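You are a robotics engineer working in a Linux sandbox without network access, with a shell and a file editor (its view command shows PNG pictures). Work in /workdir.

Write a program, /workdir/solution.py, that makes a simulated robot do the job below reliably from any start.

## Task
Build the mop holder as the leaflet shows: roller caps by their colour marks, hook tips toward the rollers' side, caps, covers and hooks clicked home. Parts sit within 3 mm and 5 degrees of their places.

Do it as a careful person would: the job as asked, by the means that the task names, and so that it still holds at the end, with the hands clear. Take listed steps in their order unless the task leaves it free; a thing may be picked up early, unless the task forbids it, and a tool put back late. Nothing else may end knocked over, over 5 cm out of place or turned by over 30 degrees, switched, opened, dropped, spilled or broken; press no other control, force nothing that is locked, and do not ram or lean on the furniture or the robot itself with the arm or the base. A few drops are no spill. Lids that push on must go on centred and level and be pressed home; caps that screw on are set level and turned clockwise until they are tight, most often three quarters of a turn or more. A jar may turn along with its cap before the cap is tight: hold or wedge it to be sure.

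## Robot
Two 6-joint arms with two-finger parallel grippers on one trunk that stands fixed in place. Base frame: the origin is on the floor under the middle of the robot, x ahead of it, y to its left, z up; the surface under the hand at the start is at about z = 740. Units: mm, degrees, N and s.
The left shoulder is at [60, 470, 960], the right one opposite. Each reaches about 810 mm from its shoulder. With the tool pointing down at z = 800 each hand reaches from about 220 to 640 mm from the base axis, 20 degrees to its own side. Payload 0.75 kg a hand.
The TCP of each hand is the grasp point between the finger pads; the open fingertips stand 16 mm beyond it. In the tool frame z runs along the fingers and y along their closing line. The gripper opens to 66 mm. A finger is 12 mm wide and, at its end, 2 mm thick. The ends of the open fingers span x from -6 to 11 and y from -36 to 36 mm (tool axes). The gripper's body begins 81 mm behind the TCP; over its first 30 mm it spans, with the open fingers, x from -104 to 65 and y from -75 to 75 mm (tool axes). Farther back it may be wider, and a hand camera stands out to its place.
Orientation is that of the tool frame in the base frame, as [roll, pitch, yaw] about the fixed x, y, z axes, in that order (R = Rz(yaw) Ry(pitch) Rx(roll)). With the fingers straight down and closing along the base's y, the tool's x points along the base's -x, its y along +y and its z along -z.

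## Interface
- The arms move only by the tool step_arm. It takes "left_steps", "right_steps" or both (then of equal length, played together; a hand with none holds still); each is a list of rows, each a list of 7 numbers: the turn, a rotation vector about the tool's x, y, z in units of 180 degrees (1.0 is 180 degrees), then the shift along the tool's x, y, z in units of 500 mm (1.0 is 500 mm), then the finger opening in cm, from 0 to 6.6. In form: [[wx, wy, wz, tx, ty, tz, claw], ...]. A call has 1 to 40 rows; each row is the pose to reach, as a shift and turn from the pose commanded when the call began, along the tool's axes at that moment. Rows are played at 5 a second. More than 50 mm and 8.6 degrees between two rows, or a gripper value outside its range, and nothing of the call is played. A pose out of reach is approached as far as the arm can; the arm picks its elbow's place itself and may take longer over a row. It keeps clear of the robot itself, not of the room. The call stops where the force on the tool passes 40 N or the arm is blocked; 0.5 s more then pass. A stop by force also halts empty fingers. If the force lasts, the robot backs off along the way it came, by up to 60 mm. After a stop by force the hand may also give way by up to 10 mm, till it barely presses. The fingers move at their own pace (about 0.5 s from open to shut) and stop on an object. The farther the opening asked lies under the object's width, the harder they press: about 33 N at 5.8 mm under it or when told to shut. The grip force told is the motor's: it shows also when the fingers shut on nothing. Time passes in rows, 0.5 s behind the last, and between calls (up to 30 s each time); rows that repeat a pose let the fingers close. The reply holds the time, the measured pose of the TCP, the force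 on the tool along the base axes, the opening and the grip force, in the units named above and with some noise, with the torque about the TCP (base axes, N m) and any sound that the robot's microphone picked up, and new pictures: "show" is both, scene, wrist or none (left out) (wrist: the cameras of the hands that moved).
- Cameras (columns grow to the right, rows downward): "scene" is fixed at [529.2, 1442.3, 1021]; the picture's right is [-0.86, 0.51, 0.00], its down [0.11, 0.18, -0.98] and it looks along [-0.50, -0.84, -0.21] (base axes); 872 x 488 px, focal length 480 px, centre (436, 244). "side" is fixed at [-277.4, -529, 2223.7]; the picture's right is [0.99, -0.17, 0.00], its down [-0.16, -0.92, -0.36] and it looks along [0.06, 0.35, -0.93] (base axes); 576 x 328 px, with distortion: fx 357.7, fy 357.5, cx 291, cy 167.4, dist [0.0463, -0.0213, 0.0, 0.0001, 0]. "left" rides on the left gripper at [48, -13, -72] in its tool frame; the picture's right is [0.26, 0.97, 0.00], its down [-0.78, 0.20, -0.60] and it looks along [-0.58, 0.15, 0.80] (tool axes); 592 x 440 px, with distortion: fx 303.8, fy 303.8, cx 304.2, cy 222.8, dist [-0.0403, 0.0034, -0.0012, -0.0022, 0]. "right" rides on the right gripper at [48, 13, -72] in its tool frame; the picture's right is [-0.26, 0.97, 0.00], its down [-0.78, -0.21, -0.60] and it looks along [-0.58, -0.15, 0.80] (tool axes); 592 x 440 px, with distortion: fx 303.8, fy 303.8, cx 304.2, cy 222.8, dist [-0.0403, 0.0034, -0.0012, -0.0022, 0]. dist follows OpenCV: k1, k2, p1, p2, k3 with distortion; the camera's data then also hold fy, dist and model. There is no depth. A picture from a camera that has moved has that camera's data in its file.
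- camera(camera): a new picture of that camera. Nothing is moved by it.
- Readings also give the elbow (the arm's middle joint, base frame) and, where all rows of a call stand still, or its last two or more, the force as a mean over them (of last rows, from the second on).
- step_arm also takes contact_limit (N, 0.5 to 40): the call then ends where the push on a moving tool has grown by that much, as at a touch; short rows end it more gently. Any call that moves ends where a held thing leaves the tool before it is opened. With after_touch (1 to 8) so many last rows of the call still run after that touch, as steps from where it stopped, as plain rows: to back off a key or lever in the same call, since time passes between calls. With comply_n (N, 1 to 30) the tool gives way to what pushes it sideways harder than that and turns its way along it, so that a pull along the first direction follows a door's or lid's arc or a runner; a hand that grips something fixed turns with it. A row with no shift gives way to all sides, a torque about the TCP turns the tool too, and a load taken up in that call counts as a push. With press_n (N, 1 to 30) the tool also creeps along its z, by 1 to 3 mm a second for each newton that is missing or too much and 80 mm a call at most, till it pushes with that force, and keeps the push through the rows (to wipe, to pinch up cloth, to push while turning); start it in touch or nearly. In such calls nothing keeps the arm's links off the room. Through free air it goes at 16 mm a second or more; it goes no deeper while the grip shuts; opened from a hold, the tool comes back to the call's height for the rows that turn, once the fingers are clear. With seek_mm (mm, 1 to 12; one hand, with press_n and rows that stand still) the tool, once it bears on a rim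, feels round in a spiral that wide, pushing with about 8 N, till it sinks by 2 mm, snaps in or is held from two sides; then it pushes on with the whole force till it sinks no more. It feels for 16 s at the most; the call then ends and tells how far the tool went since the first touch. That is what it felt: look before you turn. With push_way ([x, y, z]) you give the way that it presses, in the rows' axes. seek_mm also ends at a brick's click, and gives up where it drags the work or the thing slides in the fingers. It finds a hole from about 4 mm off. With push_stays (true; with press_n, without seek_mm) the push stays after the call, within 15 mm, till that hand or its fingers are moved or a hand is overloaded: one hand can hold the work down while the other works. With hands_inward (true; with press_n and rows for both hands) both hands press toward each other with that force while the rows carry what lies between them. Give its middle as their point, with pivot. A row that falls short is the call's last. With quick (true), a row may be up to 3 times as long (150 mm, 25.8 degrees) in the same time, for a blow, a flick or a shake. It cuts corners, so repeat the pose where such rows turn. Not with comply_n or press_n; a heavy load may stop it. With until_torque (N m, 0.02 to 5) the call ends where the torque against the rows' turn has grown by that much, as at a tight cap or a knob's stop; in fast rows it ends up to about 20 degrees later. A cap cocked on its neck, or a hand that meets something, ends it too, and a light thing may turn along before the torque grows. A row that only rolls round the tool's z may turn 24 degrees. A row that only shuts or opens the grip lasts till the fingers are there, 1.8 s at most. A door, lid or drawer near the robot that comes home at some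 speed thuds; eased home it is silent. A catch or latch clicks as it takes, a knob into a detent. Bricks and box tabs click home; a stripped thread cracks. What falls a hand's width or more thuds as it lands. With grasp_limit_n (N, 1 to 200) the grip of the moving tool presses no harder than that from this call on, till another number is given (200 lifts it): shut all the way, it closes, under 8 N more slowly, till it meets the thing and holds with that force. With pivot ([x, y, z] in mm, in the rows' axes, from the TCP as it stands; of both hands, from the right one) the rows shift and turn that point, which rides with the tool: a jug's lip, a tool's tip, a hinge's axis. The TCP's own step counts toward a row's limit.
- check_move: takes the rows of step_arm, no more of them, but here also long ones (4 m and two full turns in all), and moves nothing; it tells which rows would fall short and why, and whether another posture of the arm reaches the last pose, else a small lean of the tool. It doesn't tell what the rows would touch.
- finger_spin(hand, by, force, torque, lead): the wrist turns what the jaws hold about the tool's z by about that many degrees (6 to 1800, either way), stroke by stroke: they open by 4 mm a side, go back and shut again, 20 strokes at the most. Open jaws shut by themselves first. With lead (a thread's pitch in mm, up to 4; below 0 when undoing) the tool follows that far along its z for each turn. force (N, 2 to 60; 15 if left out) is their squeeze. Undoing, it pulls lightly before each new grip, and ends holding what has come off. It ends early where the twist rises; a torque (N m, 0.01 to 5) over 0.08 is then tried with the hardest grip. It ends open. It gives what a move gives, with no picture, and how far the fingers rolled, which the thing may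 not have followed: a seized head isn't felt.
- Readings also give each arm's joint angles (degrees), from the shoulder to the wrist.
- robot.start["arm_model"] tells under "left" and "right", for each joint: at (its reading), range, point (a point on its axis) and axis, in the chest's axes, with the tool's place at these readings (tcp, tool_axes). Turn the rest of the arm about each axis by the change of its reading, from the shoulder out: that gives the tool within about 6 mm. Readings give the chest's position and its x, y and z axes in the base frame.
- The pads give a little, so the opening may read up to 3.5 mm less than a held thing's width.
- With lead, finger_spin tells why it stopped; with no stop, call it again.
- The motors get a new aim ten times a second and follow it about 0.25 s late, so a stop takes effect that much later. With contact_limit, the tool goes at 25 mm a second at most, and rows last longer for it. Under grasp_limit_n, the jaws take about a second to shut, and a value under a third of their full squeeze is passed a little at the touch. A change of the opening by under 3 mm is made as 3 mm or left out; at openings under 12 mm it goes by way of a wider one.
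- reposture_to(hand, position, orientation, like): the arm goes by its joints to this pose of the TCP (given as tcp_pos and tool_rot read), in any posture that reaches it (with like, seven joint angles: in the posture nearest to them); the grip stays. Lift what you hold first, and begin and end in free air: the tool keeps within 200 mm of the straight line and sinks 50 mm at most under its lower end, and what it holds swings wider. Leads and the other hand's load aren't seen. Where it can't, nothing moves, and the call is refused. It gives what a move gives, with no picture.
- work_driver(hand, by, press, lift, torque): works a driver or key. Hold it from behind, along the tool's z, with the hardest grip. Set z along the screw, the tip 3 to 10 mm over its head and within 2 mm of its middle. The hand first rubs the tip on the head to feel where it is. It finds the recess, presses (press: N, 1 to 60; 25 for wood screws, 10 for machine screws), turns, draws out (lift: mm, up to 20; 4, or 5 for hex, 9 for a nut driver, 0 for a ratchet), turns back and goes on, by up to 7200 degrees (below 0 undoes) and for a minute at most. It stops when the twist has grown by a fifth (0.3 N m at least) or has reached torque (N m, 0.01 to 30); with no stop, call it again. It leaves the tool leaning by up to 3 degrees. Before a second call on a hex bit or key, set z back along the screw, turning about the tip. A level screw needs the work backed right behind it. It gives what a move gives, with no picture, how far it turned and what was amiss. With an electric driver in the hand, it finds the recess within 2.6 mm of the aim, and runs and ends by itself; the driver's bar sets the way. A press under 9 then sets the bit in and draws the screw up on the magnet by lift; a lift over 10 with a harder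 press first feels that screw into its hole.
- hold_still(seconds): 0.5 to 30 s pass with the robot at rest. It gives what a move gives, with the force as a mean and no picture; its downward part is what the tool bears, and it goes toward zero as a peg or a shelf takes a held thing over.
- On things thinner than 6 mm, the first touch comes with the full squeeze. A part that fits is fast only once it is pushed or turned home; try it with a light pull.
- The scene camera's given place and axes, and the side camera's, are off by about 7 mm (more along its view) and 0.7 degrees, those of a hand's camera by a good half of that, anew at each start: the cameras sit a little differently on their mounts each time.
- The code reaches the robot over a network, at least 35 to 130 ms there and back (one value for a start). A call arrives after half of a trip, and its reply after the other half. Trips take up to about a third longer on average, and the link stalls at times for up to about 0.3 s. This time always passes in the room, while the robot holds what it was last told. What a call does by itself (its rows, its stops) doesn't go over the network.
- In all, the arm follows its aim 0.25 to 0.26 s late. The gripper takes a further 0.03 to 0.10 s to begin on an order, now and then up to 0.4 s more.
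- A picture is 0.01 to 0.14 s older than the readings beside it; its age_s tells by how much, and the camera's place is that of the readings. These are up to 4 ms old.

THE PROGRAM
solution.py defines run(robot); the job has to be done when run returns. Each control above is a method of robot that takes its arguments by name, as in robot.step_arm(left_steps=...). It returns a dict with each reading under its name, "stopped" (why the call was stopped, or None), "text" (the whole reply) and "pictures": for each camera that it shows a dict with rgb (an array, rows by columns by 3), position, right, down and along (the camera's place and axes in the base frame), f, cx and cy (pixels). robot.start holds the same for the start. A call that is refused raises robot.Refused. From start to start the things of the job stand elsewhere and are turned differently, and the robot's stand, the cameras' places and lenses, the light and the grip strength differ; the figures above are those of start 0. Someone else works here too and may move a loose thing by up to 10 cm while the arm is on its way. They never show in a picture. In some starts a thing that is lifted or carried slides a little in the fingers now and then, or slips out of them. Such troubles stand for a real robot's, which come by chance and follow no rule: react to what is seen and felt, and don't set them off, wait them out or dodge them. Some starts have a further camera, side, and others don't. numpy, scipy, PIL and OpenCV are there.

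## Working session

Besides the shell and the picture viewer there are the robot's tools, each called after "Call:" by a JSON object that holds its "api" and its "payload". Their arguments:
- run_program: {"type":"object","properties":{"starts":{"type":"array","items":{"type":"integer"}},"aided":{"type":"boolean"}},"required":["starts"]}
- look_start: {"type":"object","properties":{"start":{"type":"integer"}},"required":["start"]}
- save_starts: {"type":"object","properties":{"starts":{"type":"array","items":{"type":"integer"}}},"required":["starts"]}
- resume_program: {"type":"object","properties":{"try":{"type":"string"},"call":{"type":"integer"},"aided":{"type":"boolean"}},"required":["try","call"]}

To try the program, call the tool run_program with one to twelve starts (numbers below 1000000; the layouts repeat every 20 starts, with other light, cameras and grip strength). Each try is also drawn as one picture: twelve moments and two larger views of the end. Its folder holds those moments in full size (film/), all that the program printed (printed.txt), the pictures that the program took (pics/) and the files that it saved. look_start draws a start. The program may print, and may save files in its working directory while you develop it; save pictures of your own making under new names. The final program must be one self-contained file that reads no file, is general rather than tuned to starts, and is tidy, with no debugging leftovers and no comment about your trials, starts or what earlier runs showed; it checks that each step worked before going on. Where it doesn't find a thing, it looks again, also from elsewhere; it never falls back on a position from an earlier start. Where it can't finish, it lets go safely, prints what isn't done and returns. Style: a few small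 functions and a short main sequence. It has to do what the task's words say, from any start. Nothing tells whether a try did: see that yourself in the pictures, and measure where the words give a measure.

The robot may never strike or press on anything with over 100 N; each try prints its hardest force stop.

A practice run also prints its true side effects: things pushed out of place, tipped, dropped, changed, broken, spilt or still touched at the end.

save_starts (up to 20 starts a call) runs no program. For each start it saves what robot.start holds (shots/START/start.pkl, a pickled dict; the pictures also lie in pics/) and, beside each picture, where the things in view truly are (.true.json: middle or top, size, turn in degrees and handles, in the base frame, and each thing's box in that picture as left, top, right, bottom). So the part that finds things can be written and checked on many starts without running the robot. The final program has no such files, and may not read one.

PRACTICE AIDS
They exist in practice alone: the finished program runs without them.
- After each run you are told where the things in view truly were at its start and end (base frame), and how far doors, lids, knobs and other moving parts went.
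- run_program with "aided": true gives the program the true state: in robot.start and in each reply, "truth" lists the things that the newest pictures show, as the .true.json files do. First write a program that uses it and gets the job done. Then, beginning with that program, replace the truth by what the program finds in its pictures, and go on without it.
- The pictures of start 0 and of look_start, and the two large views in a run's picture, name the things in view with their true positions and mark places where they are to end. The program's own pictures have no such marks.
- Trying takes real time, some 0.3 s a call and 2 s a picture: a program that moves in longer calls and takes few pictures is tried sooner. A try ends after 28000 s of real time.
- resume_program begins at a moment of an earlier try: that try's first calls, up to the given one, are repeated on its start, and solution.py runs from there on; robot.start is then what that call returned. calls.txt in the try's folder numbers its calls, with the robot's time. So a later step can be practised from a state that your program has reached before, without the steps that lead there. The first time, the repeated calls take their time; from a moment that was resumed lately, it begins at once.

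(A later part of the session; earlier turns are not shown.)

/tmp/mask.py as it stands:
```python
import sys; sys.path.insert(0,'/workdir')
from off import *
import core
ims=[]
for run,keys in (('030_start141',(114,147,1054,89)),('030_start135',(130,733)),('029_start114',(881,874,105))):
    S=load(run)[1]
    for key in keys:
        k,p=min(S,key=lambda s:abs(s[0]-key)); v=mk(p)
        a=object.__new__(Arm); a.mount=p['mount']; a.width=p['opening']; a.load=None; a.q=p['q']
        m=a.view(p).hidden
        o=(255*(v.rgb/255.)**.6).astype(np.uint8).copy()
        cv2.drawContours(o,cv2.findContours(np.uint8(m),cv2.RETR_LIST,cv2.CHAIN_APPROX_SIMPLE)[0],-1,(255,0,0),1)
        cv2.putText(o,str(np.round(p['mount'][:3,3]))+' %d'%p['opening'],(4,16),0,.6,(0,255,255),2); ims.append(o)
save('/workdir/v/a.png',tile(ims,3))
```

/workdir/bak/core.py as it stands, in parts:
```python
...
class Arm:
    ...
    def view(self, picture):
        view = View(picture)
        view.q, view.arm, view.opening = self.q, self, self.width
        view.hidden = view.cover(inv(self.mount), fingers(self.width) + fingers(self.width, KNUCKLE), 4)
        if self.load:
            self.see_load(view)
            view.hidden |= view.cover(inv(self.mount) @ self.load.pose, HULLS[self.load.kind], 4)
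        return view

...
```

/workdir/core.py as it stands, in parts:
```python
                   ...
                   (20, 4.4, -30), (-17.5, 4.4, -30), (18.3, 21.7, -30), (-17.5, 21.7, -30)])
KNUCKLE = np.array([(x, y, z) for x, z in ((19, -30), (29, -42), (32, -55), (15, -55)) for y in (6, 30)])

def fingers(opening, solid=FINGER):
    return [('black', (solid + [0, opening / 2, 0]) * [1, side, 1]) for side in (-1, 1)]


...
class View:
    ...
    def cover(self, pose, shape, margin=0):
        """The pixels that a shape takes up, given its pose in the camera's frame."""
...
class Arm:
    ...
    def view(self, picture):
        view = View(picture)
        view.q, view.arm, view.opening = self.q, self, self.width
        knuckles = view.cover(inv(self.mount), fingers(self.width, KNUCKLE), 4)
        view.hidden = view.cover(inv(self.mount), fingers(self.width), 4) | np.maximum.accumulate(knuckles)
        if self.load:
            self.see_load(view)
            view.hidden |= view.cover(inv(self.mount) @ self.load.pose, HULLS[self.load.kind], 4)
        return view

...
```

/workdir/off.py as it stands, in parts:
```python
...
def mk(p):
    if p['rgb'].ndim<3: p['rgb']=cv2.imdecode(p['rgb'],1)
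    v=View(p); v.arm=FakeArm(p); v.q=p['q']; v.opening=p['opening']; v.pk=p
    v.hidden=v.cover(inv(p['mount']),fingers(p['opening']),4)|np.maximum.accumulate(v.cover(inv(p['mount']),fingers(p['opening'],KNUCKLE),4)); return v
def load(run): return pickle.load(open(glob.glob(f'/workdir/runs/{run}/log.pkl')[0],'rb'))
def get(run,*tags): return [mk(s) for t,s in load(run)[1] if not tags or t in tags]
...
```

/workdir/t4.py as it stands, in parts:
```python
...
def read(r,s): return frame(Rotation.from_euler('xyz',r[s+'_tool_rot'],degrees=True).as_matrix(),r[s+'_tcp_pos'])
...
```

View /workdir/v/a.png

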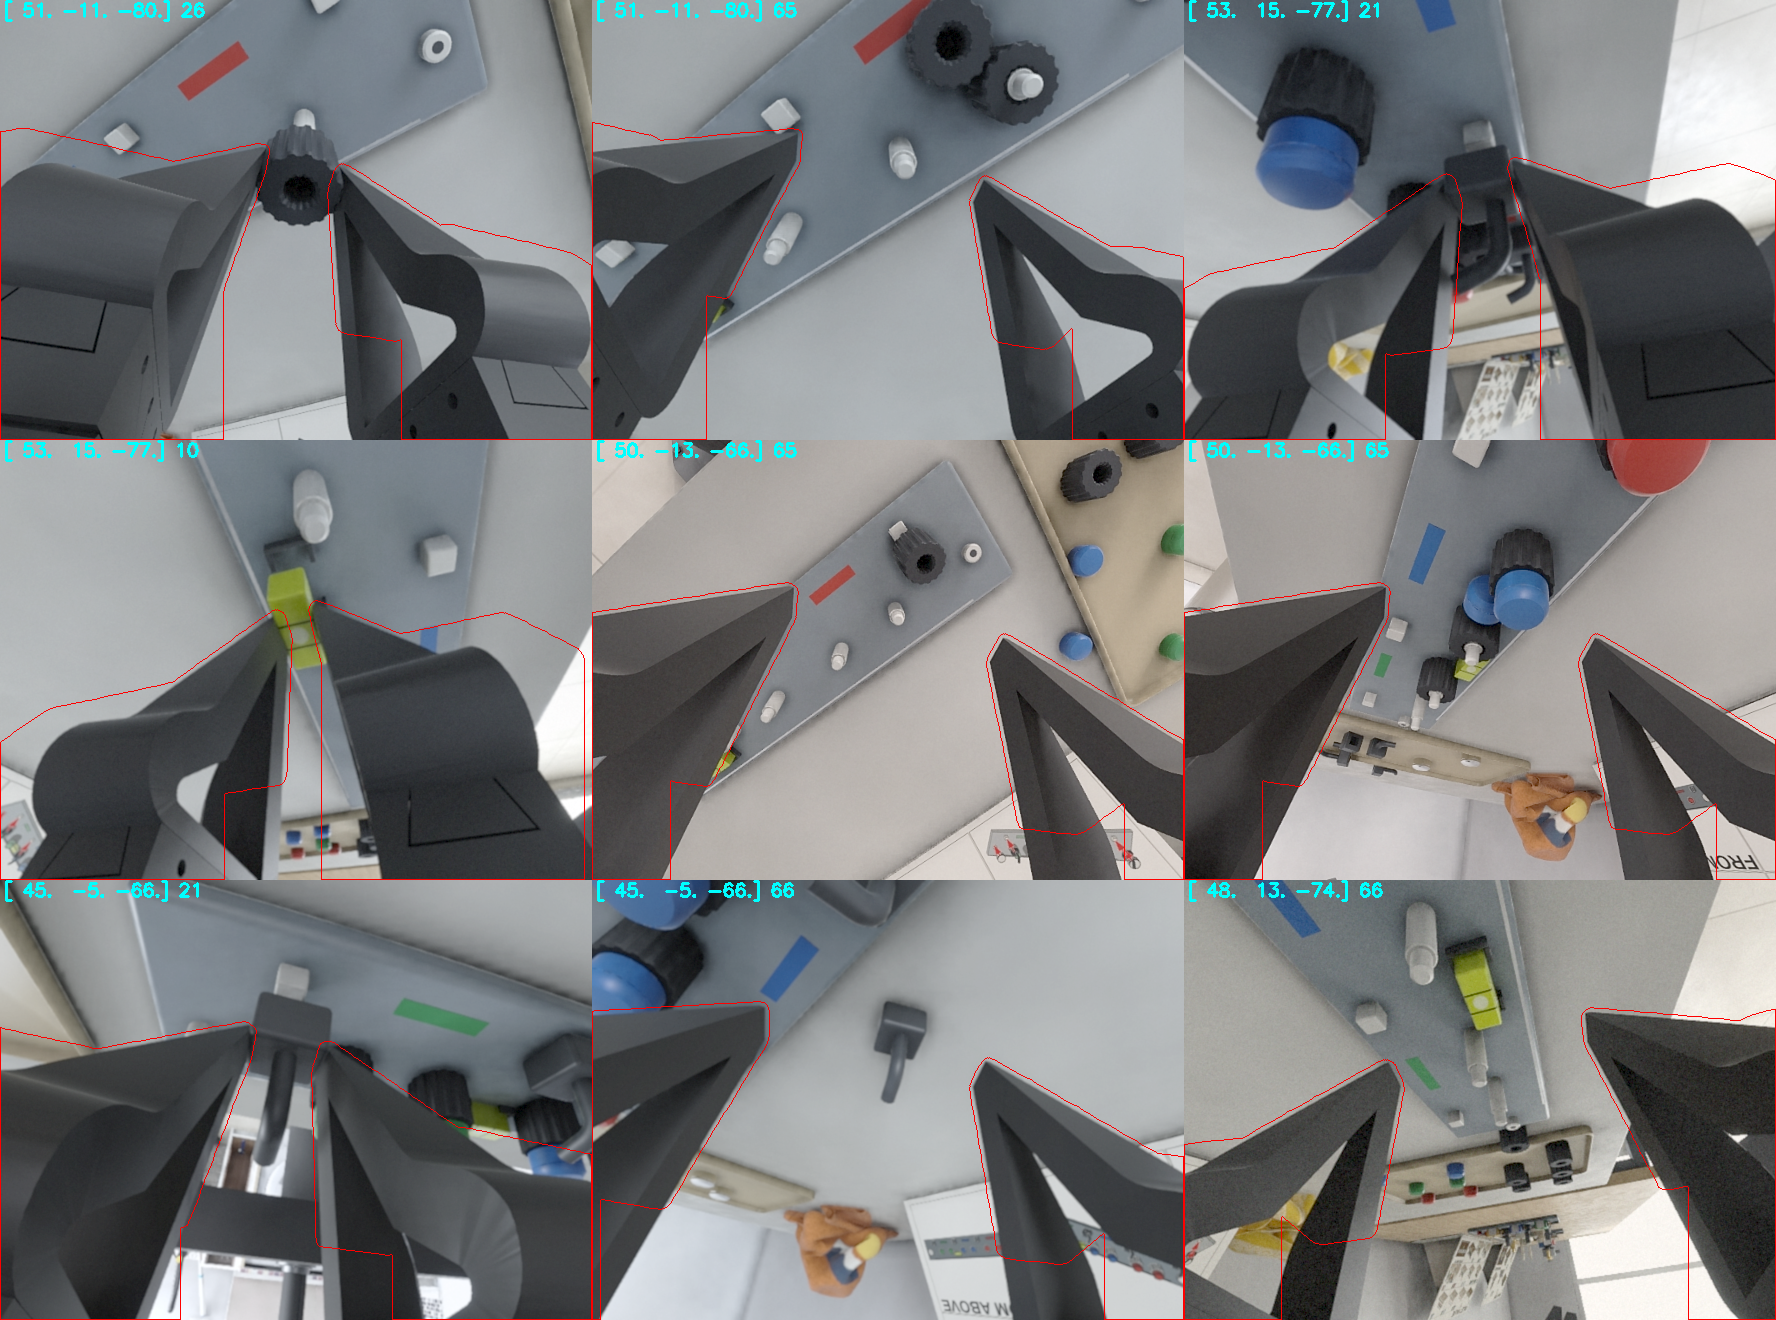

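```bash
cd /workdir && python3 - <<'E'
def sub(f,a,b):
    s=open(f).read(); assert s.count(a)==1,(f,a,s.count(a)); open(f,'w').write(s.replace(a,b))
sub('core.py',"""KNUCKLE = np.array([(x, y, z) for x, z in ((19, -30), (29, -42), (32, -55), (15, -55)) for y in (6, 30)])""",
"""KNUCKLE = np.array([(x, y, z) for x, z in ((19, -30), (29, -42), (32, -55), (-20, -30), (-20, -60)) for y in (3, 30)])""")
sub('core.py',"""        knuckles = view.cover(inv(self.mount), fingers(self.width, KNUCKLE), 4)
        view.hidden = view.cover(inv(self.mount), fingers(self.width), 4) | np.maximum.accumulate(knuckles)
""","""        view.hidden = view.cover(inv(self.mount), fingers(self.width) + fingers(self.width, KNUCKLE), 4)
        for side in np.s_[:, :100], np.s_[:, -100:]:
            view.hidden[side] = np.maximum.accumulate(view.hidden[side])
""")
s=open('off.py').read()
a=s.index("    v.hidden=v.cover"); b=s.index("def load")
s=s[:a]+"""    a=object.__new__(Arm); a.mount=p['mount']; a.width=p['opening']; a.load=None; a.q=p['q']
    v.hidden=a.view(p).hidden; return v
"""+s[b:]
open('off.py','w').write(s)
E
python3 /tmp/mask.py; cat redo.py
```

```text
"""re-run detection offline: python3 redo.py RUN key..."""
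import sys
from off import *
from job import *
def bench_for(p):
    B=Bench.__new__(Bench); B.trays,P,B.placed=p['floor']; B.state=np.array([P[0,3],P[1,3],yaw_of(P)]); B.loose=[]; return B
def plan_for(p):
    v=mk(p); B=bench_for(p); P=Plan(v); return v,B,P,P.parts(B.free_floor(P))
if __name__=='__main__':
    ims=[]
    for a in sys.argv[1:]:
        if 'start' in a: S=dict(load(a)[1]); continue
        p=S[int(a)]; v,B,P,F=plan_for(p)
        print(a,' '.join('%s%s(%d,%d)%d/%d%s'%(q.kind[:2],'' if upright(q.pose) else '_',*q.middle()[:2],99*q.fit.share,99*q.fill,'' if q in F else '?') for q in F+[q for q in P.tried if q not in F and q.fit.share+q.fill>1.1]),len(P.tried))
        p['fits']=[(q.fit.dbg[0],q.fit.dbg[4]) for q in F if hasattr(q.fit,'dbg')]; ims.append(shown(p))
        c=v.ground(np.array([296.,130]),750)[:2]-CORNER; m=np.zeros(CELLS+(3,),np.uint8); m[P.seen]=60
        for k,col in dict(slate=(200,0,200),chrome=(255,255,255),red=(255,0,0),green=(0,255,0),blue=(0,0,255),lime=(255,255,0)).items(): m[P.masks[k]&P.seen]=col
        ims.append(cv2.resize(cv2.getRectSubPix(m,(296,220),(c[1],c[0])),None,fx=2,fy=2,interpolation=cv2.INTER_NEAREST))
    o=tile(ims,4 if len(ims)>2 else 2); k=min(1,1800/o.shape[1]); save('v/a.png',cv2.resize(o,None,fx=k,fy=k,interpolation=cv2.INTER_AREA))
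```

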